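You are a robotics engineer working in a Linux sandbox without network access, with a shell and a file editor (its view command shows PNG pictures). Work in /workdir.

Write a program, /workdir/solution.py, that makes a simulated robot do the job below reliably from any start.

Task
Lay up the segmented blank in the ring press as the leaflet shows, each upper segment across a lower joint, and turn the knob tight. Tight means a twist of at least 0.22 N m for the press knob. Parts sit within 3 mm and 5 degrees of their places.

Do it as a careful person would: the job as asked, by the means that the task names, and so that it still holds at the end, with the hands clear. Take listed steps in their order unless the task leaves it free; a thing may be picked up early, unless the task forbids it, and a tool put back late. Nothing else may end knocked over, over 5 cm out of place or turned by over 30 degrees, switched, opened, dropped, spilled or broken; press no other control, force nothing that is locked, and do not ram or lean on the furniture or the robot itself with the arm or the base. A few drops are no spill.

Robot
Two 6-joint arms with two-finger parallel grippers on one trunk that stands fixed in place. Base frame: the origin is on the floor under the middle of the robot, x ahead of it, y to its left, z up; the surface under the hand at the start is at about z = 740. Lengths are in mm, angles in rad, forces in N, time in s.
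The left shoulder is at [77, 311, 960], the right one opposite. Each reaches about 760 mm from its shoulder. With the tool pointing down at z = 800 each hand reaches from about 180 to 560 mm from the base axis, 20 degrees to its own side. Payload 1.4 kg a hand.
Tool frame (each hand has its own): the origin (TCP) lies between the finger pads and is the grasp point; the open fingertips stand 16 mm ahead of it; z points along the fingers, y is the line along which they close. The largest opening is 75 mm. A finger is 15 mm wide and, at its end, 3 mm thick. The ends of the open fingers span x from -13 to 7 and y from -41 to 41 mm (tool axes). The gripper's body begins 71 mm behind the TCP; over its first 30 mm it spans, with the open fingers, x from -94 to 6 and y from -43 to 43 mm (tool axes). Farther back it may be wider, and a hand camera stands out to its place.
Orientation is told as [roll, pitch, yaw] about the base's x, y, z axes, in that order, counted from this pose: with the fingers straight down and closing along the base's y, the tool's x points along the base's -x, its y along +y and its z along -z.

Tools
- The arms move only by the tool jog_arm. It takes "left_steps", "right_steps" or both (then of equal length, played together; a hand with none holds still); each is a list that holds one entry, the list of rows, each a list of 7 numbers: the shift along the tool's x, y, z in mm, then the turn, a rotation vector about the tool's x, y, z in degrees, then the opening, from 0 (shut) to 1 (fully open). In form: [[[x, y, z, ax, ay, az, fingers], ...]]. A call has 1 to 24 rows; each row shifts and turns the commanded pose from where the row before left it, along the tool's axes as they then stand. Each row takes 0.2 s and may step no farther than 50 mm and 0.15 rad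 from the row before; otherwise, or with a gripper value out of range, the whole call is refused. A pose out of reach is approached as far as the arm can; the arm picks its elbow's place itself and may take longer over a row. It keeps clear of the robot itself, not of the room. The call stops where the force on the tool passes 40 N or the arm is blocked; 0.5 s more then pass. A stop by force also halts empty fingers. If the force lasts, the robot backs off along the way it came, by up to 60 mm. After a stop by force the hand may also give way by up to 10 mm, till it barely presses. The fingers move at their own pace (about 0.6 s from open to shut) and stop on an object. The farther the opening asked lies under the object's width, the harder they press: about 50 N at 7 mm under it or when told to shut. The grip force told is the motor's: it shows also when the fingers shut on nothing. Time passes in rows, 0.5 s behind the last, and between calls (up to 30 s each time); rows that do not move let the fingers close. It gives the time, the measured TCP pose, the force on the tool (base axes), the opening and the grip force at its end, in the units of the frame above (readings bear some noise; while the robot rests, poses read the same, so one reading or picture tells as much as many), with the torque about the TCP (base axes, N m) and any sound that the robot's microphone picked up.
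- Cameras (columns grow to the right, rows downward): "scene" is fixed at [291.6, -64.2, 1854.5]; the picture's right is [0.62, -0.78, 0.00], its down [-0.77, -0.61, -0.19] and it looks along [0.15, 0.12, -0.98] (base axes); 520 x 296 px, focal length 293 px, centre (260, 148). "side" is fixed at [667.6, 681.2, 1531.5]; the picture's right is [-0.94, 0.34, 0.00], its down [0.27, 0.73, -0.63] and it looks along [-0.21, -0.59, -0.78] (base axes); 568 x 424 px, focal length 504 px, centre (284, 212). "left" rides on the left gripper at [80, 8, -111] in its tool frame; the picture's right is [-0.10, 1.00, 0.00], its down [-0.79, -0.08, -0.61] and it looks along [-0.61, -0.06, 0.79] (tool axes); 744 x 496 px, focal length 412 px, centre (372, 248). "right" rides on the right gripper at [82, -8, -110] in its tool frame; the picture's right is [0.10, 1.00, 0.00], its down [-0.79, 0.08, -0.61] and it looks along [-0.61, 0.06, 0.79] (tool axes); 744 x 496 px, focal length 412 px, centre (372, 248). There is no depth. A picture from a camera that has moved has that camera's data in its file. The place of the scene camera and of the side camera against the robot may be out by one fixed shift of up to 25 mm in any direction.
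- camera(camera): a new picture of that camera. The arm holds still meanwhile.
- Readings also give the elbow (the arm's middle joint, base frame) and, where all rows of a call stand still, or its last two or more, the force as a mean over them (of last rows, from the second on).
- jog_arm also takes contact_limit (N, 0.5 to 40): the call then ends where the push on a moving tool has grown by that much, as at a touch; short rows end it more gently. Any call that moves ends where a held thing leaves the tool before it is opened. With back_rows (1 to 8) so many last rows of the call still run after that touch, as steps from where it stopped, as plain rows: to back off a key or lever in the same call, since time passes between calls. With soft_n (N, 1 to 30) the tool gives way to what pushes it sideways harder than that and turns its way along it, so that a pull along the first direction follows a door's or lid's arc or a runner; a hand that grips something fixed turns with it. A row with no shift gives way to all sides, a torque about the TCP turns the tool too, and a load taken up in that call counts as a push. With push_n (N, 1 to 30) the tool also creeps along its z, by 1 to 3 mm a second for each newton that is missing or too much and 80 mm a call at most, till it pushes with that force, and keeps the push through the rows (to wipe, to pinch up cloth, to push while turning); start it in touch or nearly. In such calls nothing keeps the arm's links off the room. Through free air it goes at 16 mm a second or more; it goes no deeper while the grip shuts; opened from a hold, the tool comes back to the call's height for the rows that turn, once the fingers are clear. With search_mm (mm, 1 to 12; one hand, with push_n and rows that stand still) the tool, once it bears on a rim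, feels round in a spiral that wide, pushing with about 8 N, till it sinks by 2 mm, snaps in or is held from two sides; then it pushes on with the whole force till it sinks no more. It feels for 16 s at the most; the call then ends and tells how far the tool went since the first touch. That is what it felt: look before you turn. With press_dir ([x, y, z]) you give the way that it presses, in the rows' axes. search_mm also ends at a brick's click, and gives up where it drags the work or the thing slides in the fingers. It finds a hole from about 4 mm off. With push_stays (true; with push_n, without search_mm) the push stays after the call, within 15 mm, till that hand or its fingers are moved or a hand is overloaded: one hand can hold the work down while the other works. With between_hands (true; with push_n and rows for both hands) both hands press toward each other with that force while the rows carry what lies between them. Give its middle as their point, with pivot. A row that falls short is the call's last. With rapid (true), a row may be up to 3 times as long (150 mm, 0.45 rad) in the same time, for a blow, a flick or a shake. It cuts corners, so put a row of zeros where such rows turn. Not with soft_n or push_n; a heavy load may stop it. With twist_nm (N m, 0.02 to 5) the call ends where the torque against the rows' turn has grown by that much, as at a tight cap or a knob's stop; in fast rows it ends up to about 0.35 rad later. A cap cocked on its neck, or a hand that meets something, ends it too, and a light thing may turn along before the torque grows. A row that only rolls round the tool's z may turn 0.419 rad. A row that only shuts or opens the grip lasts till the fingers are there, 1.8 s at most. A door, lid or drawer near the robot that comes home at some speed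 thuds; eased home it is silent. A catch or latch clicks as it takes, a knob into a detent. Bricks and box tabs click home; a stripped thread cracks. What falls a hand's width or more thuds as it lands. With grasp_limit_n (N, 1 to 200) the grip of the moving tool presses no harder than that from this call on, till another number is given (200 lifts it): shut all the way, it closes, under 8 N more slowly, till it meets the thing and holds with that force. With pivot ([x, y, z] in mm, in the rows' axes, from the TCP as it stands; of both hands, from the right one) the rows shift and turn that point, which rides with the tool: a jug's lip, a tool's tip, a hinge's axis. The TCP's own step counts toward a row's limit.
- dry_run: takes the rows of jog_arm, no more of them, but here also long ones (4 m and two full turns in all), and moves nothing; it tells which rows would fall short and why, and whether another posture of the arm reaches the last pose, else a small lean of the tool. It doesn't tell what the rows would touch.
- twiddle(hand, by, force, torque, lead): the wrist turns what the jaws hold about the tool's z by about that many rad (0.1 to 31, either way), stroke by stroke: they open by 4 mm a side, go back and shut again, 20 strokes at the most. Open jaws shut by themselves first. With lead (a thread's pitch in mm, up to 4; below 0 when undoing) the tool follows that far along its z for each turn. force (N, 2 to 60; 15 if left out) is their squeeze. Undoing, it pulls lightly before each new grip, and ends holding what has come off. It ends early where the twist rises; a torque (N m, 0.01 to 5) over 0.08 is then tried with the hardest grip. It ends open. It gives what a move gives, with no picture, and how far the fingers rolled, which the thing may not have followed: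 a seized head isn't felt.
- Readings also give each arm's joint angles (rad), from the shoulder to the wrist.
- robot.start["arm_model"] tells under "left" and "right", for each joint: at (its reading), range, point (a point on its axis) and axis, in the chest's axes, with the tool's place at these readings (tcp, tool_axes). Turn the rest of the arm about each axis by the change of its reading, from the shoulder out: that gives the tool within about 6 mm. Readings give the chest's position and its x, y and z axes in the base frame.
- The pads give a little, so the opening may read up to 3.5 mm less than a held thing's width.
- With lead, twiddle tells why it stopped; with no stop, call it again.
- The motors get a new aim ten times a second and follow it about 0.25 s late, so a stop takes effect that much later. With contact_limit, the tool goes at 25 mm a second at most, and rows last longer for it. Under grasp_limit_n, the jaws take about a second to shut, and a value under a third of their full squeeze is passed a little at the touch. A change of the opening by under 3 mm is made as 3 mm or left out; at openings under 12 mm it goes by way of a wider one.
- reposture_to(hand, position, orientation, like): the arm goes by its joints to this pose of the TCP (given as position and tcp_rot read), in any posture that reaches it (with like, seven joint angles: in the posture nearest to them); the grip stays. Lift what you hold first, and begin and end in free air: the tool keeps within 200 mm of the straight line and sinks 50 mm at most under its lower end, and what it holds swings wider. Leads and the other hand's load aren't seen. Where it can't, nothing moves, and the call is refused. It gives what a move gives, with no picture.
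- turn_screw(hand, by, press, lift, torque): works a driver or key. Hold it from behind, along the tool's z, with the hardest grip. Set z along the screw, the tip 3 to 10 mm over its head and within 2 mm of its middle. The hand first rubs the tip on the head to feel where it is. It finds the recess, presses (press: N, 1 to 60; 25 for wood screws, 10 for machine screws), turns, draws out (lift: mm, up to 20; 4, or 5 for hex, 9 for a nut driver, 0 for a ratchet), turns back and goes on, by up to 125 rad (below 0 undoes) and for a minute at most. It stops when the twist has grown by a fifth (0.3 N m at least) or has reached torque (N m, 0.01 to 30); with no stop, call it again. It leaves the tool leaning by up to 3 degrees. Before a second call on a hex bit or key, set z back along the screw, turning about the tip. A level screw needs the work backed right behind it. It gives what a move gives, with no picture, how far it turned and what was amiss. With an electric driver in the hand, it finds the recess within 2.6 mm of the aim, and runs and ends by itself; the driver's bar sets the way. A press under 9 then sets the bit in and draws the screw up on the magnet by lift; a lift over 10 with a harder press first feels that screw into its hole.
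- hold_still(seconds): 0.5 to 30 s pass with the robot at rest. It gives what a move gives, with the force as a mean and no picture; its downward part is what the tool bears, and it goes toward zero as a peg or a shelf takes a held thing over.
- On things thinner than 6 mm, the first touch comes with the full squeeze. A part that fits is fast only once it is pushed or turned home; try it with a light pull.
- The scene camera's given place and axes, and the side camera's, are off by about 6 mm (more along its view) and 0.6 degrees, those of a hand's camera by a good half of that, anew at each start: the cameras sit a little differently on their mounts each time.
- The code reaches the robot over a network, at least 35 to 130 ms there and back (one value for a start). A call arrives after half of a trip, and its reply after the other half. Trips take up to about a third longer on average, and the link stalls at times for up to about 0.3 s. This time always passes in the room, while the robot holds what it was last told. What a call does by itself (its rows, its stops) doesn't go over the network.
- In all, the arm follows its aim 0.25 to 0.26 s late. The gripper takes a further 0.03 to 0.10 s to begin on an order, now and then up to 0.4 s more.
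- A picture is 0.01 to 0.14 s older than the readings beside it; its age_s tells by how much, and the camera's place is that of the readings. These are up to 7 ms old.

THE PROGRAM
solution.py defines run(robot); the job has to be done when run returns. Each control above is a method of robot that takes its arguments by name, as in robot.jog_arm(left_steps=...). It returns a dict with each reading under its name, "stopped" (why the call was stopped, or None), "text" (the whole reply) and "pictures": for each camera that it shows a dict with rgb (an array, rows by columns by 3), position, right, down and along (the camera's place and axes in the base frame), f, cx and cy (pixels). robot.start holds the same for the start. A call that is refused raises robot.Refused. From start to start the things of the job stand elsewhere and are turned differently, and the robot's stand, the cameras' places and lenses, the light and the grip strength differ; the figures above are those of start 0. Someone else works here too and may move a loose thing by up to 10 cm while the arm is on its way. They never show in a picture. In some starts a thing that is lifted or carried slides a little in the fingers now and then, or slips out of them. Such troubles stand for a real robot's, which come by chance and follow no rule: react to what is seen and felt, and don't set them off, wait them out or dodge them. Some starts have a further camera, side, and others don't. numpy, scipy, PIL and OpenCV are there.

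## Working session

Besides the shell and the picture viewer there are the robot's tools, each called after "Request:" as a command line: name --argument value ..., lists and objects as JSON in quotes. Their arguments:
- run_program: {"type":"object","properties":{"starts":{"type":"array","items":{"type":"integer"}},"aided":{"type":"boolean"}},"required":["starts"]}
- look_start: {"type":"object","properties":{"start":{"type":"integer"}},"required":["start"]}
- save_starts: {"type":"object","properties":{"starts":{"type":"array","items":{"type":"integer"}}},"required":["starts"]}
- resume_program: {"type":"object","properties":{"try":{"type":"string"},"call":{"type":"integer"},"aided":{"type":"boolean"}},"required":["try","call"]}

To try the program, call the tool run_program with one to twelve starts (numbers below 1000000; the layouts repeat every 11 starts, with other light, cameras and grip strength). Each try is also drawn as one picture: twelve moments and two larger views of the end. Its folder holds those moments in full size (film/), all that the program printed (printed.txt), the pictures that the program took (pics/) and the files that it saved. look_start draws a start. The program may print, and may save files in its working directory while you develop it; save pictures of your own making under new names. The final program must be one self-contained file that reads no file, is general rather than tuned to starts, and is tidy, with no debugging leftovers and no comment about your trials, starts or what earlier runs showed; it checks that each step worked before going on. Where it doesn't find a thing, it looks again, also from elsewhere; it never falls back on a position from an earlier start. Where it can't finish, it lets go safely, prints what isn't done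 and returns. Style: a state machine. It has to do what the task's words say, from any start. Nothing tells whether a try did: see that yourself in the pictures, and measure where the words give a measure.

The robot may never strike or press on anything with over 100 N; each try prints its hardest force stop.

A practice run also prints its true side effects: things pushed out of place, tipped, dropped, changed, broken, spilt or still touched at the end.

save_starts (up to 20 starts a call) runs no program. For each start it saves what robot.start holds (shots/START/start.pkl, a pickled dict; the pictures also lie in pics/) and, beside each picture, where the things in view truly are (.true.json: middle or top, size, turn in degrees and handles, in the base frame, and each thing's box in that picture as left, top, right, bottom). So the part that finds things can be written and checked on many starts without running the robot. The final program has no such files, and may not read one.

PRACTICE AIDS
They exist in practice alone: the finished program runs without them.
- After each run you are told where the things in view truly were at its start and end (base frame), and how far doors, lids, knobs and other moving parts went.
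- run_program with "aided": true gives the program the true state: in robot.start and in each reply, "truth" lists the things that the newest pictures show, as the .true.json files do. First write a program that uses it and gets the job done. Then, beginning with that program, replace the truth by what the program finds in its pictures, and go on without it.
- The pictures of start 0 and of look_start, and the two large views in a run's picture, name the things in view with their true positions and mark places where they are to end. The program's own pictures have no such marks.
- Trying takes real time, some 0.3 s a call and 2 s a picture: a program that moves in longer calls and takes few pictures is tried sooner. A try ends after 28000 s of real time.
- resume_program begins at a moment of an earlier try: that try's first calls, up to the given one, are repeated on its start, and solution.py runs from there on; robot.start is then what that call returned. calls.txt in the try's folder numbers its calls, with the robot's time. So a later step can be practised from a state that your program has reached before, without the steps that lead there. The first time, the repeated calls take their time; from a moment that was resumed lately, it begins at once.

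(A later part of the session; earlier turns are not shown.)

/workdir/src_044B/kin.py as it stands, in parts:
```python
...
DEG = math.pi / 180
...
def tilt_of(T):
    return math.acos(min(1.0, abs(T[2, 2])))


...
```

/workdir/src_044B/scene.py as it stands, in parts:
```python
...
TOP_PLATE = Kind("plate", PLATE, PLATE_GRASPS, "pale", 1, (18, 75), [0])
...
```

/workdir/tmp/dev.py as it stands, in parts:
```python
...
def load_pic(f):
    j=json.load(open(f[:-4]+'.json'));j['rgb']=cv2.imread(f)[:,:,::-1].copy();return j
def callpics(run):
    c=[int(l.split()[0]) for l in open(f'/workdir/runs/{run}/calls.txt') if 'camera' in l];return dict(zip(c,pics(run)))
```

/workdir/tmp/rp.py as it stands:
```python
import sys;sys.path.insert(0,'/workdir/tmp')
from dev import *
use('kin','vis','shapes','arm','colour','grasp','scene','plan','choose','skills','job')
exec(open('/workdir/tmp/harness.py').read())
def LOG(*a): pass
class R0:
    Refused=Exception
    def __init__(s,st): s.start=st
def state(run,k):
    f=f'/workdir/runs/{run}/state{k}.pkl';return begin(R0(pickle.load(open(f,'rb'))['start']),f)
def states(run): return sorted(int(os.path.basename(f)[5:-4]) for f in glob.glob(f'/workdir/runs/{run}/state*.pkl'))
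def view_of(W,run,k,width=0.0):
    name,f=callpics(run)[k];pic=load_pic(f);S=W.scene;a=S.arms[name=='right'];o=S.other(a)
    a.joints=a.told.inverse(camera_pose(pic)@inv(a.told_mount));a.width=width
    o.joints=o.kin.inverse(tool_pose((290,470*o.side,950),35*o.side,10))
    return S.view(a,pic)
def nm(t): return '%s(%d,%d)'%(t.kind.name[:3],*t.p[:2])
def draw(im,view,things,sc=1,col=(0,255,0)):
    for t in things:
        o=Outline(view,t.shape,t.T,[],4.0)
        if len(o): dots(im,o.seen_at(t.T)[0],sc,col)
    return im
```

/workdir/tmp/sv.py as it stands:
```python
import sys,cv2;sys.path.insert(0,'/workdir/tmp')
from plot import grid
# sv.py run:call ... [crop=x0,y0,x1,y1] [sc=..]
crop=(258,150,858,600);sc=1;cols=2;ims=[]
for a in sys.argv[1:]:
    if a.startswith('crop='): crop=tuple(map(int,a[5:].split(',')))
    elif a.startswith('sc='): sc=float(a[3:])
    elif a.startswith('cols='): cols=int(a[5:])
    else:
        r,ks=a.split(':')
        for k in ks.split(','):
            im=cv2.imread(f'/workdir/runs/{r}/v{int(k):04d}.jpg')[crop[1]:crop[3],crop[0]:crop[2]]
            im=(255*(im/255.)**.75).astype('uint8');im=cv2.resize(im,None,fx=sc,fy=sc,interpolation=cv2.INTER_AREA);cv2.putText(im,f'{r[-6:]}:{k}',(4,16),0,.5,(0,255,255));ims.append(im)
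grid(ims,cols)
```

```bash
cd /workdir && cat src/choose.py
```

```text
# --------------------------------------------------------------------------- choosing how to do a step

def best_checked(scores, check, most=400):
    """The index of the best score, and that score, once each is multiplied by its costly check."""
    best = (None, 0.0)
    for i in np.argsort(-scores, axis=None)[:most]:
        if scores.flat[i] <= best[1]:
            break
        index = np.unravel_index(i, scores.shape)
        best = max(best, (index, scores.flat[i] * check(*index)), key=lambda entry: entry[1])
    return best


class Transfer:
    """A thing to be taken by an arm with one of its grasps, and either its seat or its stance on the table."""

    def __init__(self, thing, arm=None, grasp=None, seat=None, T=None):
        self.thing, self.arm, self.grasp, self.seat, self.T = thing, arm, grasp, seat, T
        self.grasps, self.origin, self.in_stance = thing.grasps, thing.stance, thing.in_stance


class Planner:
    """Finds arms, grasps and places that are within reach and clear of everything."""
    LEAST, HOOK_STROKE = 0.22, np.array([-75.0, 0, 0])

    def __init__(self, scene):
        self.scene, self.arms = scene, scene.arms
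        self.random = np.random.default_rng(0)

    def whim(self, thing, shape):
        """Factors for scores that bring other ways to the fore once a thing has given trouble."""
        return 1 - min(0.15 * thing.failures, 0.6) * self.random.random(shape)

    def press_room(self, arm, press, layers=4):
        """The room around the press and its lowest layers, were it to stand at that pose."""
        scene = self.scene
        around = [(PRESS.solids, press, 0)] + [(t.shape.solids, press @ t.seat.T, 0) for t in scene.laid if t.seat.layer < layers]
        return Room(scene, arm, [scene.press, *(t for t in scene.things if norm(t.p - press[:3, 3]) < 125 or t.seat)], around)

    def seat_ratings(self, arm, seat, press):
        """For each grasp, how well the arm lays a part with it, the press standing at that pose."""
        room, grasps = self.press_room(arm, press), seat.kind.grasps
        if seat.kind.shape is not SEGMENT:
            rating = np.minimum(room.rate(press @ seat.T, grasps), room.reach(press @ seat.near(up=seat.travel) @ grasps.T))
            return np.tile(rating.reshape(-1, len(TILTS)).max(0), len(rating) // len(TILTS))
        tools = press @ np.array([seat.near(out=out, up=3) for out in (9 if seat.layer else 6, 0)])[:, None] @ grasps.T
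        rating = np.minimum(room.rate(press @ seat.near(up=3), grasps), room.reach(tools[0]))
        rating[(grasps.width != WIDE) & bool(seat.layer)] = 0.0
        for g in np.flatnonzero(rating):
            rating[g] = min(rating[g], *(room.space(T, grasps.width[g]) for T in tools[:1 + seat.layer, g]))
        return rating

    def ways_to_lay(self, seats, press):
        """The ratings by arm, seat and grasp; for the upper ring, which needs a fine hand, only the better ones count."""
        ratings = np.array([[self.seat_ratings(arm, seat, press) for seat in seats] for arm in self.arms])
        return ratings * (ratings >= 0.72 * ratings.max((0, 2), keepdims=True)) if seats[0].layer == 1 else ratings

    def direct(self, things, seats):
        """The easiest transfer of one of the things straight to one of the seats, or None."""
        grasps = seats[0].kind.grasps
        puts = self.ways_to_lay(seats, self.scene.press.T)
        picks = np.array([[Room(self.scene, arm).rate(t.stance, grasps) for t in things] for arm in self.arms])
        both = np.minimum(puts[:, None], picks[:, :, None])
        merits = np.array([grasps.merit * self.whim(t, len(grasps.T)) / (1 + t.failures) for t in things])
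        scores = np.where(both > self.LEAST, both * merits[:, None], 0.0)
        a, t, s, g = np.unravel_index(scores.argmax(), scores.shape)
        return Transfer(things[t], self.arms[a], g, seat=seats[s]) if scores.any() else None

    def best_turn(self, arm, seat):
        """The turn (degrees) of a round part about the rod with which the arm that holds it works best."""
        turns = np.arange(0, 360, 5)
        room, press = Room(self.scene, arm), self.scene.press.T
        tools = np.array([press @ turned(seat.near(up=up), turns) @ inv(arm.in_hand) for up in (0, seat.travel + LIFT)])
        scores = arm.ease(arm.kin.inverse(tools)).min(0) - 0.1 * np.abs(arm.kin.inverse(tools[0])[:, 4]) / DEG
        index, _ = best_checked(np.nan_to_num(scores), lambda n: room.space(tools[0, n], arm.width + SPARE))
        if index is None:
            raise Trouble(f"the {seat.kind.name} is held in a way that does not reach the rod")
        return turns[index]

    def swing(self, arm, G, highest):
        """The range of turns (degrees, clockwise) for a stroke at the knob with the tool at G in its frame, and its ease."""
        seat, turns = LEAFLET[-1][0], np.arange(0, 360, 5)
        tools = np.array([self.scene.press.T @ turned(seat.near(up=up), turns) @ G for up in (0, highest)])
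        ease = arm.ease(arm.kin.inverse(tools)).min(0)
        ease[self.press_room(arm, self.scene.press.T, 3).clearance(tools[0], KNOB_OPENING) < 2] = 0.0
        for length in (120, 90, 60, 40):
            worst = np.min([np.roll(ease, k) for k in range(length // 5 + 1)], 0)
            if worst.max() > 10:
                return turns[worst.argmax()], length, worst.max()
        return 0, 0, 0.0

    def knob_stroke(self):
        """The arm, the tool's pose in the knob's frame, and the start and length of the best stroke."""
        strokes = [(arm, G, *self.swing(arm, G, LIFT)) for arm in self.arms for G in KNOB_GRASPS.T[:len(TILTS)]]
        return max(strokes, key=lambda s: s[3] + min(s[4], 22) - tilt_of(s[1]) / DEG / 4)[:4]

    def prop(self, arm, G, start, length):
        """A pose in which the other hand's shut fingers rest on the plate, clear of the arm's strokes; or None."""
        scene, helper, plate = self.scene, self.scene.other(arm), self.scene.the(TOP_PLATE)
        knob = scene.press.T @ LEAFLET[-1][0].T
        strokes = [body for turn in np.linspace(start + 12, start - length, 6) for up in (0, LIFT)
                   for body in whole_hand(arm.side, lifted(turned(knob, turn), up) @ G, KNOB_OPENING)]
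        room = Room(scene, helper, [plate], strokes)
        line = math.degrees(math.atan2(*(scene.press.p - helper.kin.base)[1::-1]))
        hands = np.array([tool_pose((0, 0, 0), line - helper.side * turn, tilt, spin) for turn in (0, 20, 40)
                          for tilt in (35, 45, 55) for spin in (0, -45, 45, -90, 90)])
        tips = apply(hands, [(x, y, 16.5) for x in (-6.5, 6.5) for y in (-3, 3)])
        lowest = tips[np.arange(len(hands)), tips[..., 2].argmin(1)]
        tools = (shift(plate.p + circle(54, 18, PLATE_THICK)[:, None] - lowest) @ hands).reshape(-1, 4, 4)
        index, _ = best_checked(room.reach(tools), lambda n: np.clip(
            room.clearance(np.array([lifted(tools[n], up) for up in (14, 50)]), 0.0).min() / 18, 0, 1), 800)
        return index and tools[index[0]]

    def free_spots(self, thing, press):
        """Flat places with room for the thing and for fingers around it."""
        scene, radius = self.scene, thing.shape.radius
        spots = np.mgrid[300:650:22, -350:351:28, 0:1].reshape(3, -1).T + [0, scene.home[1, 3], 0]
        free = scene.on_mat(spots, radius + 6)
        if thing.kind.material != "pale":
            free |= ~scene.on_mat(spots, -radius - 14)
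        keep_off = [(T[:3, 3], 125) for T in (scene.press.T, press)]
        for centre, room in keep_off + [(t.p, t.shape.radius + 12) for t in scene.loose if t is not thing]:
            free &= norm((spots - centre)[:, :2]) > radius + room
        return spots[free] + np.outer(scene.ground(spots[free]), UP)

    @staticmethod
    def put_manner(transfer, way):
        """The stance in which a thing is put on the ground, level or rolled either way, and its pose once it is let go."""
        def grounded(T, own):
            return lifted(T, -apply(T @ own, transfer.thing.shape.corners)[:, 2].min())

        rest = pose(about(0, way * 90 * DEG)) @ transfer.in_stance
        rest = rest @ pose(about(1, math.pi * (rest[2, 2] < -0.8)))
        return grounded(pose(about(0, way * 57 * DEG)), transfer.in_stance), grounded(rest, np.eye(4))

    def staging(self, thing, seats, press, begun=None):
        """A transfer of the thing to a free spot from where it gets to one of the seats, or None.

        With a transfer that is begun, its arm and grasp are kept.
        """
        scene, transfer = self.scene, begun or Transfer(thing)
        grasps, flat = transfer.grasps, thing.kind.grasps
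        places = pose(about(2, np.arange(0, 360, 15) * DEG)[:, None], self.free_spots(thing, press)).reshape(-1, 4, 4)
        manners = [self.put_manner(transfer, way) for way in ((0,) if grasps is flat else (0, 1, -1))]
        poses, rests = (np.concatenate([places @ manner[i] for manner in manners]) for i in (0, 1))
        rooms = [Room(scene, arm, [thing], [(FULL_PRESS, press, 0)]) for arm in self.arms]
        firsts, onward = [], []
        for room in rooms:
            if begun is None:
                picks = Room(scene, room.arm).rate(thing.stance, grasps) * grasps.merit * self.whim(thing, len(grasps.T))
                firsts += [(room, g, picks[g]) for g in np.argsort(-picks)[:4] if picks[g] > 0.08]
            elif begun.arm is room.arm:
                firsts += [(room, begun.grasp, 1.0)]
        if not firsts or not len(poses):
            return None
        for room, puts in zip(rooms, self.ways_to_lay(seats, press).max(1) * flat.merit):
            onward += [(room, g, np.minimum(room.reach(rests @ flat.T[g]), puts[g])) for g in np.argsort(-puts)[:10]]
        onward_ratings = np.array([step[2] for step in onward]) * (rests[:, 2, 2] > 0.8)
        nearness = 1 - norm(poses[:, :3, 3] - thing.p) / 2500 - norm(poses[:, :3, 3] - press[:3, 3]) / 2500
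        scores = np.array([room.reach(poses @ grasps.T[g]) * rating for room, g, rating in firsts]) * nearness
        scores *= (0.03 + 0.1 * (rests[:, 2, 2] > 0.8) + onward_ratings.max(0)) * self.whim(thing, len(poses))

        def check(i, n):
            room, g, _ = firsts[i]
            space = room.space(poses[n] @ grasps.T[g], grasps.width[g] + (SPARE if poses[n, 2, 2] > 0.8 else TIPPING_SPARE - 2))
            room, g, ratings = onward[onward_ratings[:, n].argmax()]
            return min(space, room.space(rests[n] @ flat.T[g], flat.opening[g])) if ratings[n] and space else space

        index, _ = best_checked(scores, check)
        if index is None:
            return None
        room, transfer.grasp, _ = firsts[index[0]]
        transfer.arm, transfer.seat, transfer.T = room.arm, None, poses[index[1]]
        return transfer

    def handiness(self, thing, pull=(0, 0, 0)):
        """How well the thing, shifted by the pull, could be taken once the press is full."""
        grasps, best = thing.grasps, 0.0
        tools = shift(pull) @ thing.stance @ grasps.T
        for arm in self.arms:
            room = Room(self.scene, arm, [thing], [(FULL_PRESS, self.scene.press.T, 0)])
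            best = max(best, best_checked(room.reach(tools), lambda g: room.space(tools[g], grasps.opening[g]))[1])
        return best

    def press_ease(self, poses):
        """For each pose of the press, how easily (degrees from the joints' limits) the hardest open seat is reached."""
        scene, grasps = self.scene, SEGMENT_GRASPS
        worst = np.full(len(poses), 30.0)
        for seat in scene.open_seats(sum(LEAFLET[:5], [])):
            best = np.full(len(poses), -30.0)
            for arm in self.arms:
                room = Room(scene, arm, scene.things)
                tools = seat.near(out=4, up=3) @ grasps.T
                usable = (grasps.width == WIDE) | (seat is LEAFLET[0][0])
                usable[usable] = [room.space(scene.press.T @ tools[g], grasps.opening[g]) > 0.6 for g in np.flatnonzero(usable)]
                eases = [arm.ease(arm.kin.inverse(lifted(poses[:, None] @ tools[usable], up))) for up in (0, LIFT)]
                best = np.maximum(best, np.minimum(*eases).max(1, initial=-30.0))
            worst = np.minimum(worst, best)
        return worst

    def working_pose(self):
        """Where the press should stand: with every seat in easy reach, and not far from where it is."""
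        scene = self.scene
        steps = np.concatenate([circle(length, 24, 0) for length in (30, 45, 60, 72, 85, 100, 130, 170)])
        turns = np.array([0, -7, 7, -14, 14])
        poses = pose(about(2, yaw_of(scene.given) + turns * DEG)[:, None], scene.press.p + steps).reshape(-1, 4, 4)
        effort = np.repeat(np.abs(turns), len(steps)) / 3.5 + np.tile(norm(steps), len(turns)) / 12
        fit = scene.on_mat(poses[:, :3, 3], 62)
        poses, effort = poses[fit], effort[fit]
        ease = np.minimum(*(self.press_ease(turned(poses, turn)) for turn in (-3, 3)))
        return poses[(np.minimum(ease, 22) - effort - [0.7 * len(self.blockers(T)) for T in poses]).argmax()]

    def blockers(self, goal):
        """The loose things in the way of the press to the goal."""
        path = np.linspace(self.scene.press.p[:2], goal[:2, 3], 5)
        gaps = [norm(apply(t.T, t.shape.corners)[:, None, :2] - path).min(0) for t in self.scene.loose]
        return [t for t, gap in zip(self.scene.loose, gaps) if gap.min() < min(106, gap[0] - 1)]

    def rod_grasp(self, goal):
        """The transfer with which the press is best drawn to the goal, or None."""
        scene, grasps = self.scene, ROD_GRASPS
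        rooms = [Room(scene, arm) for arm in self.arms]
        ahead = [Room(scene, arm, [scene.press, *scene.laid]) for arm in self.arms]
        scores = np.array([np.minimum(room.reach(scene.press.T @ grasps.T), room.reach(goal @ grasps.T)) for room in rooms])
        index, _ = best_checked(scores * grasps.merit * self.whim(scene.press, scores.shape), lambda a, g: min(
            rooms[a].space(scene.press.T @ grasps.T[g], 30.0), ahead[a].space(goal @ grasps.T[g], 30.0)))
        return index and Transfer(scene.press, self.arms[index[0]], index[1], T=goal)

    def hook(self, plate, thing):
        """A transfer of the plate to where it hangs upright behind the thing, to draw it in; or None."""
        scene, back = self.scene, apply(thing.T, thing.shape.corners)[:, 0].max()
        T = pose(about(1, -80 * DEG), (back + 6, thing.p[1], MAT_Z + 8)) @ shift((PLATE_RADIUS, 0, -PLATE_THICK))
        best = (0.08, None)
        for arm in self.arms:
            room = Room(scene, arm, [plate])
            draws = np.minimum(*(room.rate(at, PLATE_GRASPS) for at in (T, shift(self.HOOK_STROKE) @ T))).reshape(-1, len(TILTS))
            scores = np.minimum(Room(scene, arm).rate(plate.stance, PLATE_GRASPS).reshape(draws.shape), draws.max(0))
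            scores *= self.whim(thing, scores.shape)
            heading, tilt = np.unravel_index(scores.argmax(), scores.shape)
            if scores.max() > best[0]:
                turn = (draws[:, tilt].argmax() - heading) * 360 / len(draws)
                best = (scores.max(), Transfer(plate, arm, scores.argmax(), T=turned(T, turn)))
        return best[1]

    def pulls(self, thing):
        """Shifts that would make the thing handier, with their gains."""
        scene = self.scene
        pulls = np.concatenate([circle(length, 16, 0) for length in (30, 50, 75)])
        now, then = (np.min([norm((p - arm.kin.base)[..., :2]) for arm in self.arms], 0) for p in (thing.p, thing.p + pulls))
        gains = np.array([self.handiness(thing, pull) for pull in pulls]) + 0.4 * np.clip((now - then) / 75, 0, 1) + 0.02
        gains *= np.where(thing.upright & (scene.on_mat(thing.p + pulls, 12) != scene.on_mat(thing.p)), 0.4, 1.0)
        room, outline = Room(scene, self.arms[0], [thing]), at_height(apply(thing.T, thing.shape.dots), MAT_Z + 8)
        for i, pull in enumerate(pulls):
            gaps = room.gaps(outline + np.linspace(0.2 * pull, 1.1 * pull, 6)[:, None])
            gains[i] *= np.clip(gaps.min() / 5, 0.05, 1) * (1 - norm(pull) / 300) * scene.on_table(thing.p + 1.3 * pull)
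        return pulls, gains * self.whim(thing, len(gains))

    def rake(self, thing):
        """An arm, a pose of its shut fingers behind the thing's top and their stroke from there; or None.

        Only steep fingers draw a thing up on to the mat.
        """
        scene, dots = self.scene, apply(thing.T, thing.shape.dots)
        top = dots[dots[:, 2] > dots[:, 2].max() - 12]
        level, middle = top[:, 2].max(), apply(thing.T, thing.shape.middle * UP)
        manners = np.array(list(itertools.product((0, -20, 20, -40, 40), (0, 20, 35, 45, 52, 58, 63),
                                                  (0, -45, 45, -70, 70, -90, 90, -105, 105))))
        steep, backs = manners[:, 1] + np.abs(manners[:, 2]) / 7 < 50, np.array([4, 9, 15, 22])
        pulls, gains = self.pulls(thing)
        best = (0.0,)
        for arm in self.arms:
            line = math.degrees(math.atan2(*(middle - arm.kin.base)[1::-1]))
            hands = np.array([tool_pose((0, 0, 0), line + turn, tilt, spin) for turn, tilt, spin in manners])
            lowest = apply(hands, [(x, y, 16) for x in (-6.5, 6.5) for y in (-3, 3)])[..., 2].min(1)
            touch = apply(hands, [(0, 0, 16)])[:, 0]
            touch -= hands[:, :3, 2] * np.maximum((touch[:, 2] - lowest - 7 * thing.upright) / hands[:, 2, 2], 0)[:, None]
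            hands = shift(np.c_[middle[:2] - touch[:, :2], level - 11 - lowest]) @ hands
            with_it, without = Room(scene, arm), Room(scene, arm, [thing])
            for pull, gain in sorted(zip(pulls, gains), key=lambda entry: -entry[1]):
                if gain < max(best[0], 0.01):
                    break
                way = unit(pull)
                behind = ((middle - top) @ way).max()
                starts = shift(-np.outer(behind + 3 + backs, way))[:, None] @ hands
                ends = shift(pull - (behind + 5) * way) @ hands
                scores = np.minimum(with_it.reach(starts), without.reach(ends)) * (1 - manners[:, 1] / 250) * gain
                scores *= (1 - backs[:, None] / 100) * self.whim(thing, scores.shape)
                if scene.off_mat(middle) > 0 and scene.off_mat(middle + pull) < min(scene.off_mat(middle) - 8, 14):
                    scores *= steep
                index, score = best_checked(np.where(scores > best[0], scores, 0.0), lambda b, n: min(
                    with_it.space(starts[b, n], 0.0, 4.0), without.space(ends[n], 0.0, 4.0),
                    without.space((starts[b, n] + ends[n]) / 2, 0.0, 4.0)), 250)
                if score > best[0]:
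                    best = (score, arm, starts[index], (ends[index[1]] - starts[index])[:3, 3])
        return best[1:] or None
```

```bash
cd /workdir && python3 tmp/sv.py 044_start63:884,900,917 044_start74:1361 && sed -n '/state start_knob/,$p' runs/044_start74/log.txt | cut -c1-150 | head -24
```

```text
[1326 2387s] state start_knob
[1330 2395s] held q0.63 s0.83 d[ 0.  -0.   0.1  0.1  0.2 -0.1]
[1330 2395s] plate q0.78 s0.52 d[ 1.8  3.   0.7 -0.  -0.1 -0. ]
[1332 2398s] held q0.70 s0.83 d[ 0.  -0.  -0.   0.1  0.2 -0.1]
[1332 2398s] plate q0.73 s0.56 d[ 0.6 -0.3  0.4 -0.  -0.1 -0. ]
[1332 2398s] hold [ 1.7  3.3  1.2  0.3 -0.6 -0.3] [-2.0, -4.0, 1.8, -0.2, 0.5, 0.0]
[1337 2404s] held q0.71 s0.83 d[ 0.  -0.   0.   0.1  0.2 -0.1]
[1337 2404s] plate q0.76 s0.53 d[-0.1  0.2 -0.5 -0.  -0.1  0. ]
[1337 2404s] hold [ 0.8 -0.3  1.1  0.2  0.9  1.9] [-1.4, 0.4, 1.9, -0.2, -0.5, -0.2]
[1341 2410s] held q0.68 s0.83 d[ 0.  -0.   0.   0.   0.  -0.1]
[1341 2410s] plate q0.73 s0.52 d[-0.9 -0.1  0.   0.  -0.1  0. ]
[1341 2410s] hold [ 0.1 -0.1  4.8  0.2  0.9  1. ] [-1.4, 0.1, -0.2, -0.2, -0.3, -0.1]
[1344 2413s] held q0.68 s0.83 d[ 0.  -0.   0.   0.   0.  -0.1]
[1344 2413s] plate q0.76 s0.52 d[-0.9 -0.   0.1  0.  -0.1 -0. ]
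[1344 2413s] hold [-0.5 -0.3  5.1  0.   0.8  0.1] [-0.7, 0.2, -0.3, -0.0, -0.2, -0.0]
[1346 2415s] KNOB [ 2.5 -0.7 -1.5  0.2 -0.1  0.2]
[1347 2419s] KNOB [ -1.6  -4.   -2.3  -1.2   0.2 -59.7]
[1348 2421s] KNOB rise [-3.1  1.4  1. ]
[1350 2425s] state choose
[1350 2425s] saved 1350
[1350 2425s] state tighten
[1350 2425s] STROKES right 27 85 120
[1357 2441s] STEADY [-3.4  1.3 -7.2] [-4.1, -0.2, 8.4]
[1361 2449s] plate q0.56 s0.41 d[ 2.3  1.6 -2.1 -0.  -0.2 -0. ]
```

View /workdir/tmp/m.png

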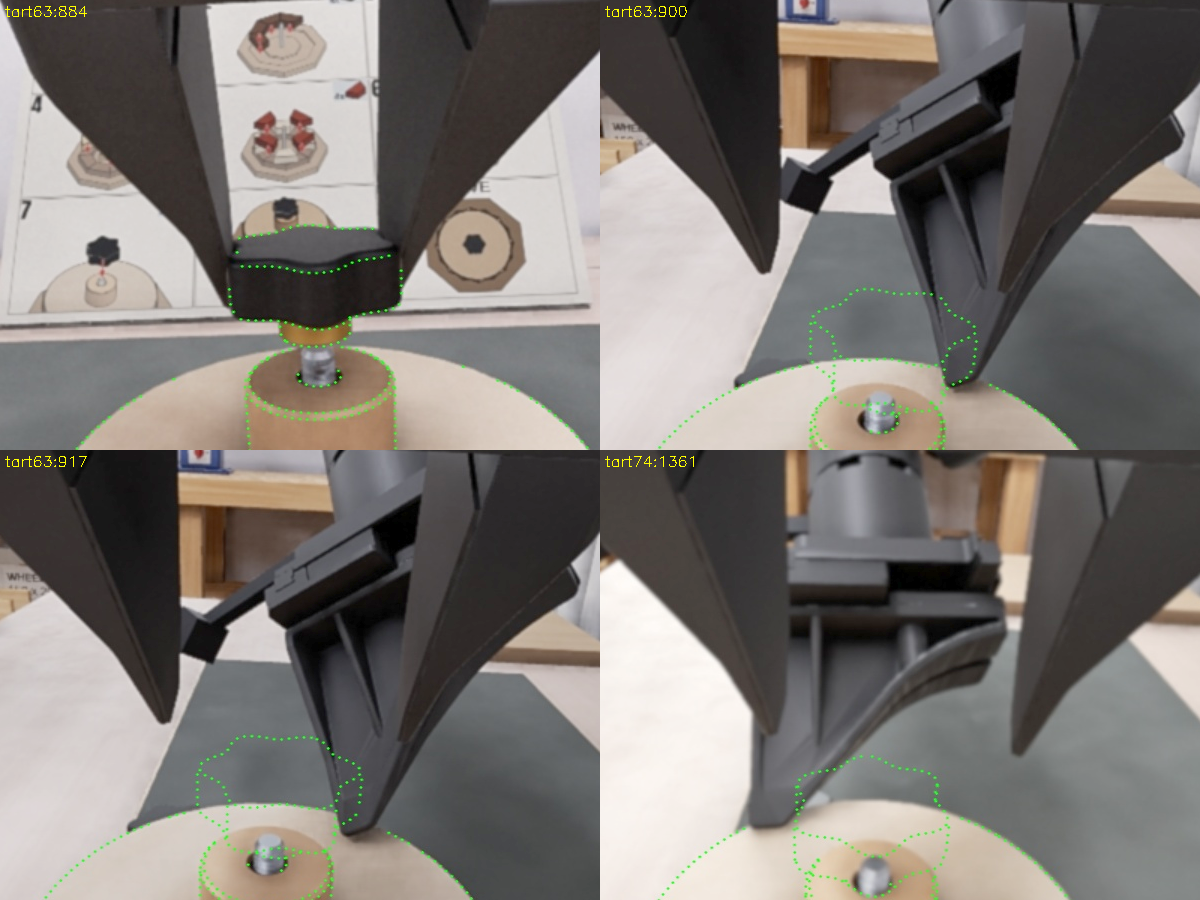

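```bash
cd /workdir && for r in runs/033_start* runs/044_start*; do echo -n "${r#runs/} "; grep -E "\] KNOB|SOUND" $r/log.txt | sed 's/^\[[0-9]* [0-9]*s\] //; s/KNOB//; s/  */ /g' | tr '\n' ' ' | cut -c1-260; grep -m1 "] knob q" $r/log.txt | sed 's/^\[[0-9]* [0-9]*s\] //; s/  */ /g' | cut -c1-40; done | grep -v "^$" | paste -sd'\n' | awk 'NF' | tr -d '[' | tr ']' '|'
```

```text
033_start35   1.5 1.3 -0.9 0.3 -0.8 1. |   1.2 -0.6 -3.3 0.3 -0.8 -59.2|  rise -1.1 -0.3 1.5| 
knob q0.79 s1.00 d 0.5 0.7 -0.9 -0.4 0.
033_start36   0.1 1.6 -1.9 1. 0.1 1.9|   0.1 0.7 -3.1 0.8 -0.6 -57.9|  rise -2.3 1.1 1.8| 
knob q0.79 s1.00 d 1.1 2.4 -1.2 -0.6 -0
033_start37  -1.1 0.3 -1.7 -0.1 0.4 1.4|   2.6 -1.1 -2.2 0.1 0.1 -58.4|  rise -1.7 1.2 4.7|   1.9 0.2 -1.9 -0.3 0.4 2. |   2. -1.4 -2.3 0.1 0.9 -58. |  rise -1.3 0.4 1.6| 
knob q0.77 s1.00 d-0.2 -0.4 -2.1 0.4 -1
033_start38   1. -1.2 -0.6 -0.5 -0.3 0.7|   0.3 -1.9 -2. -0.8 -0.8 -58.6|  rise -0.1 0.8 0.5| 
knob q0.53 s1.00 d-0.1 0. 0.2 -0.3 -1.6
033_start39  -0.2 0.4 -1.6 -0. -0.6 1.7|   -0.3 0.1 -4.1 0. -0.6 -58.5|  rise -0.1 -0.1 0.7| 
knob q0.81 s1.00 d 1.1 0.6 1. 0.2 0.1 -
033_start40   0.7 1. -0.7 -0.7 -0.7 3.9|   0.7 -0.5 -1.3 -0.7 -0.9 -56. |  rise 0.4 0.2 1. | 
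knob q0.51 s1.00 d-1.1 -1.5 -1.2 -0. -0
033_start41 033_start42   1.4 -0.5 -1.9 -0.5 -0. 2.8|   0.1 -1. -3. -1.2 -0.3 -57.1|  rise -2.2 0.5 1.6| 
knob q0.79 s1.00 d 1.9 -1.2 -0.5 -0.6 0
033_start43   0.9 -1.1 -1.1 0.4 -0.1 -0. |   -0.6 -1.5 -3.7 0.1 -0.3 -59.3|  rise -0.2 0.4 0.5| 
knob q0.82 s1.00 d-0.4 1.5 0.4 0.7 -0.7
033_start44  -0.8 0.9 -0.9 -0.9 0.1 2.1|   3.4 -1.5 -2.2 -1.1 -1.3 -57.7|  rise -1. 1.5 5.9|  -0.6 -0.6 -1. 0.7 0.2 1.6|   -0.1 0.1 -2.3 0.4 0.1 -58.2|  rise -0.1 0.9 0.5| 
knob q0.77 s1.00 d 0.3 -0.4 -0.4 -0.8 -
033_start45   0.4 -0.9 -1.5 -0.1 -0.5 2.8|   1.4 -1.1 -3. -0.8 -0.9 -56.5|  rise -2. 1.8 1.3| 
knob q0.71 s1.00 d 1.1 0.9 -1. 0.9 1. 0
033_start52 044_start53  -0.7 0.2 -1.1 -0. 0.8 1.7|   2.1 -1.6 -2.5 -0.1 0.4 -57.5|  rise -1.7 1.8 1.6| 
knob q0.79 s1.00 d 0.3 -0.6 -1.1 0.4 -1
044_start54   1.3 -0.7 -2.2 -0. -0.5 1.1|   0.7 -1.8 -3.9 -0.3 -0.4 -58.8|  rise -0.9 -0.1 0.9| 
knob q0.78 s1.00 d 0.3 0.4 0.3 0.5 -0.4
044_start55   1.4 -0.3 -1.1 -0.1 -0.4 1.6|   1. -0.4 -2.7 -0.5 -1. -58. |  rise -0.4 -0.1 0.7| 
knob q0.76 s1.00 d-0.2 0.9 -0.3 -0.1 -0
044_start56  -0.8 -0.3 -2. -0.4 0.4 2.1|   -1.9 0.7 -2.8 -0.2 0.7 -57.9|  rise -1. 0.4 1.2| 
knob q0.63 s1.00 d 1.5 -0.3 -0.8 0.8 -0
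044_start57   0.9 -1.5 -1.2 -0.4 -0.6 1.5|   1.7 -2.2 -2.4 -0.4 -0.5 -57.9|  rise 0. 0.7 0.8| 
knob q0.80 s1.00 d-2.3 0.2 -1.1 -0.2 0.
044_start58   0.2 -0.4 -1.4 0.4 -0.3 2. |   0.6 -1.4 -2.4 0.4 -0.8 -57.8|  rise -1.1 -0.1 1.2| 
knob q0.80 s1.00 d-1.6 2.1 -1.3 -0.3 0.
044_start59   0.6 -0.4 -1.1 0. -0.3 1.5|   -0.1 -1.3 -2.3 -0.1 -0.1 -58.6|  rise -1.1 0.9 1. | 
knob q0.80 s1.00 d 0.4 0.4 -0.9 -0.1 -0
044_start60   1.5 -1.1 -1.6 0.1 -0.1 0.3|   0.7 -2.4 -2.3 -0.7 -0.1 -59.5|  rise 0.4 0.1 0.6| 
knob q0.67 s1.00 d-2.6 0.6 -0.9 1.3 0.8
044_start61 044_start62  -2.6 0.8 -1. 0.2 0.5 -0.6|   0.7 -0.4 -2.2 -0.2 -0.2 -60.7|  rise -1.1 0.7 1. | 
knob q0.63 s1.00 d 0.9 1. -1.1 0.3 0.6 
044_start63   0.5 0.4 -1.1 0.1 -0.3 0.2|   -2.3 -2. -1.7 -0.7 -0.2 -59.5|  rise -1.9 1.4 2.3| 
knob q0.21 s1.00 d-0.5 -2. -0.2 0.1 1. 
044_start74   2.5 -0.7 -1.5 0.2 -0.1 0.2|   -1.6 -4. -2.3 -1.2 0.2 -59.7|  rise -3.1 1.4 1. | 
knob q0.15 s1.00 d-3.5 1.2 -0.5 -0.2 1.
```

```bash
cd /workdir && sed -n 884,892p runs/044_start63/calls.txt | cut -c1-260; ls runs/044_start63/ | head -20; ls runs/044_start63/film
```

```text
884 1530.0 s camera
885 1531.2 s jog_arm
886 1535.5 s jog_arm
887 1537.7 s jog_arm
888 1539.0 s jog_arm
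889 1541.2 s jog_arm
890 1550.1 s jog_arm
891 1551.0 s reposture_to
892 1553.2 s jog_arm
calls.txt
film
film.png
log.txt
pics
printed.txt
solution.py
state1008.pkl
state101.pkl
state1025.pkl
state1041.pkl
state1058.pkl
state1076.pkl
state1092.pkl
state1110.pkl
state112.pkl
state146.pkl
state166.pkl
state202.pkl
state238.pkl
00_0s.png
01_54s.png
02_108s.png
03_182s.png
04_291s.png
05_455s.png
06_750s.png
07_925s.png
08_1140s.png
09_1408s.png
10_1733s.png
11_2094s.png
```

```bash
cd /workdir && for n in 63 74; do grep -A9 "pick kno" runs/044_start$n/log.txt | cut -c1-120; grep "STAGED kno" runs/044_start$n/log.txt; done; cat src/grasp.py; python3 tmp/k7.py 044_start63 869 872 874 878 884 906
```

```text
[865 1498s] pick kno [532. 372. 745.] left 48 18
[869 1507s] afresh 0.68 0.67
[869 1507s] refit q0.68 s1.00 d[-1.8 -3.2 -5.   1.5  0.6 -0.9]
[872 1513s] at grasp [-0.2  0.4 -1.5 -0.2 -0.4  0. ]
[873 1514s] width 35.40
[875 1516s] held q0.67 s0.82 d[-0.   0.5  0.6 -0.3  0.   0. ]
[875 1516s] state start_knob
[878 1523s] held q0.62 s0.82 d[ 0.  0.  0. -0.  0. -0.]
[878 1523s] plate q0.78 s0.50 d[ 0.5  3.1  0.9  0.  -0.   0. ]
[880 1526s] held q0.63 s0.82 d[ 0.  -0.   0.  -0.   0.  -0.1]
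[1316 2368s] pick kno [532. 372. 745.] left 48 18
[1320 2378s] afresh 0.67 0.67
[1320 2378s] refit q0.67 s1.00 d[-1.4 -3.7 -4.8  1.3  0.8 -0.9]
[1323 2384s] at grasp [-1.1 -0.7 -0.6 -0.2 -0.8  0.4]
[1324 2385s] width 35.60
[1326 2387s] held q0.69 s0.85 d[-0.   0.4  0.5 -0.3  0.2  0.1]
[1326 2387s] state start_knob
[1330 2395s] held q0.63 s0.83 d[ 0.  -0.   0.1  0.1  0.2 -0.1]
[1330 2395s] plate q0.78 s0.52 d[ 1.8  3.   0.7 -0.  -0.1 -0. ]
[1332 2398s] held q0.70 s0.83 d[ 0.  -0.  -0.   0.1  0.2 -0.1]


# --------------------------------------------------------------------------- ways to hold things

SPARE, TIPPING_SPARE, KNOB_OPENING = 16.0, 8.0, 56.0
TILTS = (-30, -20, -10, 0, 10, 20, 27, 33, 39, 45)


class Grasps:
    """Tool poses in a thing's frame, each with the thing's width between the fingers and a merit.

    A hold is (centre, height of the fingertips, heading, width, merit); the tool may be tilted in each.
    """

    def __init__(self, holds):
        entries = [(self.tool_at(centre, tips, heading, tilt), width, merit - abs(tilt - 15) / 150)
                   for centre, tips, heading, width, merit in holds for tilt in TILTS]
        self.T, self.width, self.merit = (np.array(column) for column in zip(*entries))
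        self.opening = self.width + SPARE

    @staticmethod
    def tool_at(centre, tips, heading, tilt):
        T = tool_pose((0, 0, 0), heading, tilt)
        pad, corners = apply(T, (0, 0, 9)), apply(T, [(-6.5, 0, 16), (6.5, 0, 16)])
        return shift((centre[0] - pad[0], centre[1] - pad[1], tips - corners[:, 2].min())) @ T


SEGMENT_GRASPS = Grasps([((0, 0), -3, heading, WIDE, 1.0) for heading in (0, 180)] +
                        [((-3.95 * end, 4.43), -3, heading * end, 50.0, 0.7) for end in (1, -1) for heading in (67.5, -112.5)])
EDGEWISE_GRASPS = Grasps([((0, 0), tips, heading, THICK, 0.8 + tips / 20) for tips in (1, 4) for heading in (0, 180)])
PLATE_GRASPS = Grasps([((0, 0), 15, heading, 35.6, 1.0) for heading in range(0, 360, 15)])
KNOB_GRASPS = Grasps([((0, 0), 7.3, heading, 36.5, 1.0) for heading in range(0, 360, 60)] +
                     [((0, 0), 9.3, heading, 42.0, 0.5) for heading in range(30, 360, 60)])
ROD_GRASPS = Grasps([((0, 0), tips, heading, 8.0, 1 - tips / 200) for tips in (24, 42, 64) for heading in range(0, 360, 20)])
```

View /workdir/tmp/m.png

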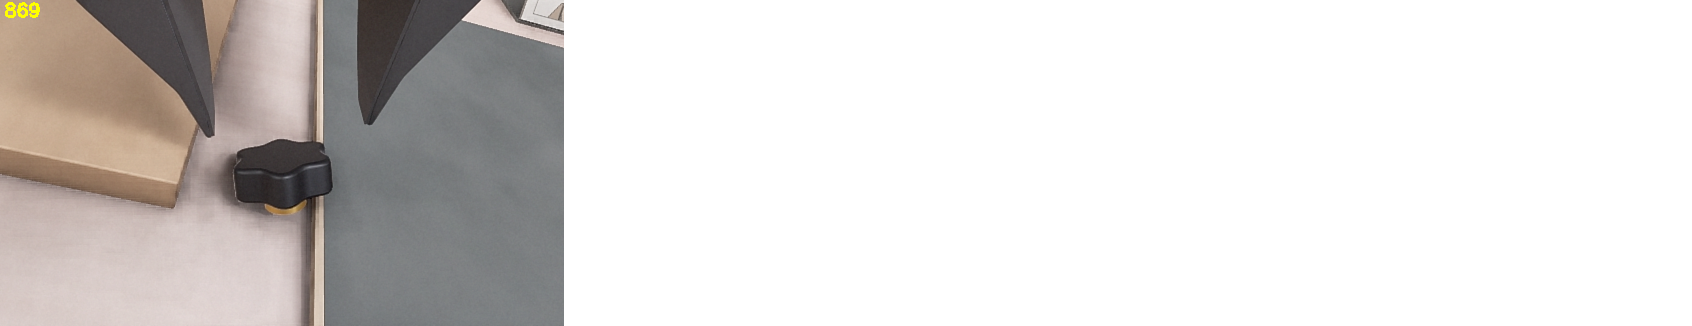

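```bash
cd /workdir && cat tmp/k7.py; cat > tmp/k8.py <<'E'
from rp import *
tiles=[]
for spec in sys.argv[1:]:
    run,ks=spec.split(':')
    cp=callpics(run)
    for k in map(int,ks.split(',')):
        im=np.ascontiguousarray(cv2.imread(cp[k][1])[::-1,::-1]) if isinstance(cp[k][1],str) and cp[k][1].endswith('png') else np.ascontiguousarray(np.array(load_pic(cp[k][1])['rgb'])[::-1,::-1,::-1])
        im=im[130:430,220:520]; im=(255*(im/255.)**0.6).astype(np.uint8); im=cv2.resize(im,None,fx=1.6,fy=1.6,interpolation=cv2.INTER_CUBIC)
        cv2.putText(im,f'{run[-2:]}:{k}',(3,16),0,0.6,(0,255,255),2); tiles.append(im)
while len(tiles)%3: tiles.append(0*tiles[0])
cv2.imwrite('/workdir/tmp/m.png',np.vstack([np.hstack(tiles[i:i+3]) for i in range(0,len(tiles),3)]))
E
grep -h "held q" runs/044_start55/log.txt runs/044_start56/log.txt | tail -1; sed -n '/state start_knob/,/KNOB/p' runs/044_start55/log.txt | grep held | tail -1; sed -n '/state start_knob/,/KNOB/p' runs/044_start56/log.txt | grep held | tail -1
```

```text
from rp import *
import sys
run=sys.argv[1];ims=[];cp=callpics(run)
for k in map(int,sys.argv[2].split(',')):
    k=min(cp,key=lambda c:abs(c-k));im=flip(canvas(load_pic(cp[k][1]),1,.8))[170:496,90:654];cv2.putText(im,str(k),(4,16),0,.6,(0,255,255),2);ims.append(im)
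grid(ims,3)
[785 1256s] held q0.73 s0.83 d[ 0.   0.   0.  -0.   0.1 -0.1]
[717 1183s] held q0.62 s0.82 d[-0.  -0.  -0.   0.  -0.1  0. ]
[785 1256s] held q0.73 s0.83 d[ 0.   0.   0.  -0.   0.1 -0.1]
```

```bash
cd /workdir/tmp && python3 k8.py 044_start63:875,884 044_start74:1326,1344 044_start55:717 044_start56:785
```

```text
(no output)
```

View /workdir/tmp/m.png

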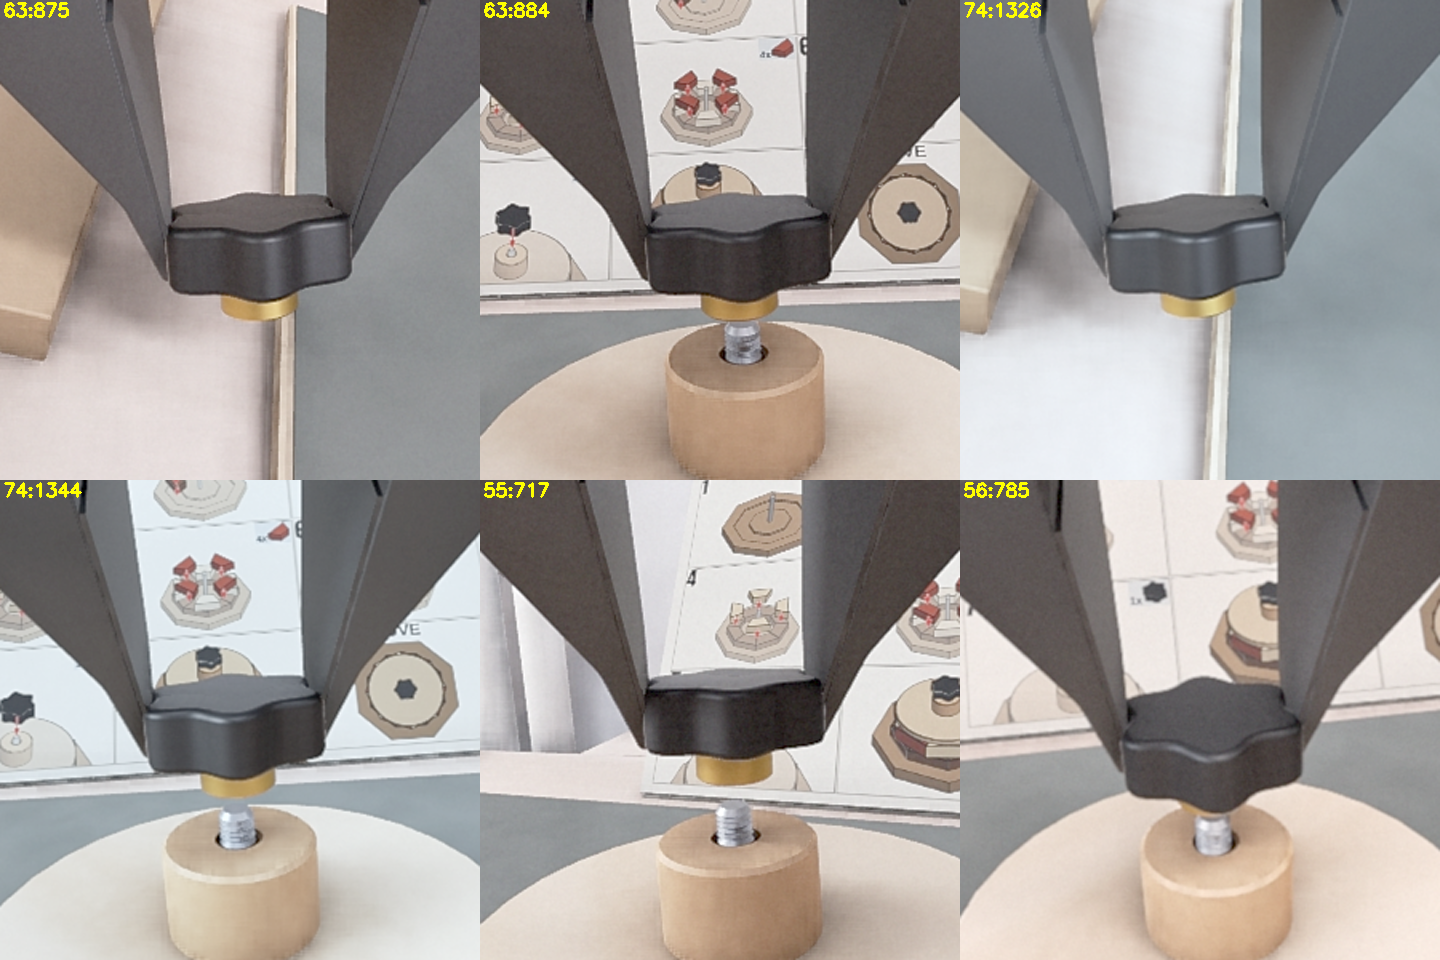

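```bash
cd /workdir/tmp && cat > h2.py <<'E'
from rp import *
run='044_start61'
last=None
for k in states(run):
    W=state(run,k);S=W.scene
    p=[t for t in S.things if t.kind is TOP_PLATE]
    s=' '.join('%s tilt %d trust %.2f'%(t.p.round(),tilt_of(t.T)/DEG,t.trust) for t in p)
    if s!=last: print(k,s)
    last=s
print(S.home[:3,3])
E
python3 h2.py; cat ../tmp/res.py; ls ../shots | tr '\n' ' '
```

```text
58 [ 742. -278.  747.] tilt 6 trust 0.69
132 
138 [ 744. -276.  747.] tilt 6 trust 0.63
156 
701 [ 742. -278.  746.] tilt 6 trust 0.71
707 
723 [ 740. -277.  744.] tilt 6 trust 0.59
734 [ 742. -275.  747.] tilt 6 trust 0.69
740 [ 740. -277.  745.] tilt 6 trust 0.70
746 
759 [ 744. -278.  747.] tilt 6 trust 0.60
767 [ 741. -279.  745.] tilt 6 trust 0.71
779 
784 [ 743. -277.  746.] tilt 6 trust 0.66
790 [ 741. -277.  745.] tilt 6 trust 0.68
796 [ 741. -278.  746.] tilt 7 trust 0.76
802 [ 742. -278.  745.] tilt 7 trust 0.73
808 [ 740. -279.  745.] tilt 7 trust 0.72
[575.3  51.3 749. ]
RESUME='/workdir/runs/035_start41/state229.pkl'
_trace = Arm.trace
def run(robot):
    W = begin(robot, RESUME); J = job_of(W); S = W.scene; arm = S.arms[1]
    t = max([t for t in S.things if t.kind is PADAUK], key=lambda t: t.p[0])
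    global PRINTED; PRINTED += ('HOOK', 'RAKING', 'held', 'refit', 'STAGED', 'state', 'NOW')
    J.transfer = Transfer(t); state = J.take_hook
    while state.__name__ != 'choose':
        LOG('state', state.__name__); state = state()
        print('force', REC.reply['right_wrist_force'])
    print([(x.p.round(), round(tilt_of(x.T) / DEG)) for x in S.things if x.kind is PADAUK])
0 1 10 11 12 13 14 15 16 17 18 19 2 3 4 5 6 7 8 9 
```

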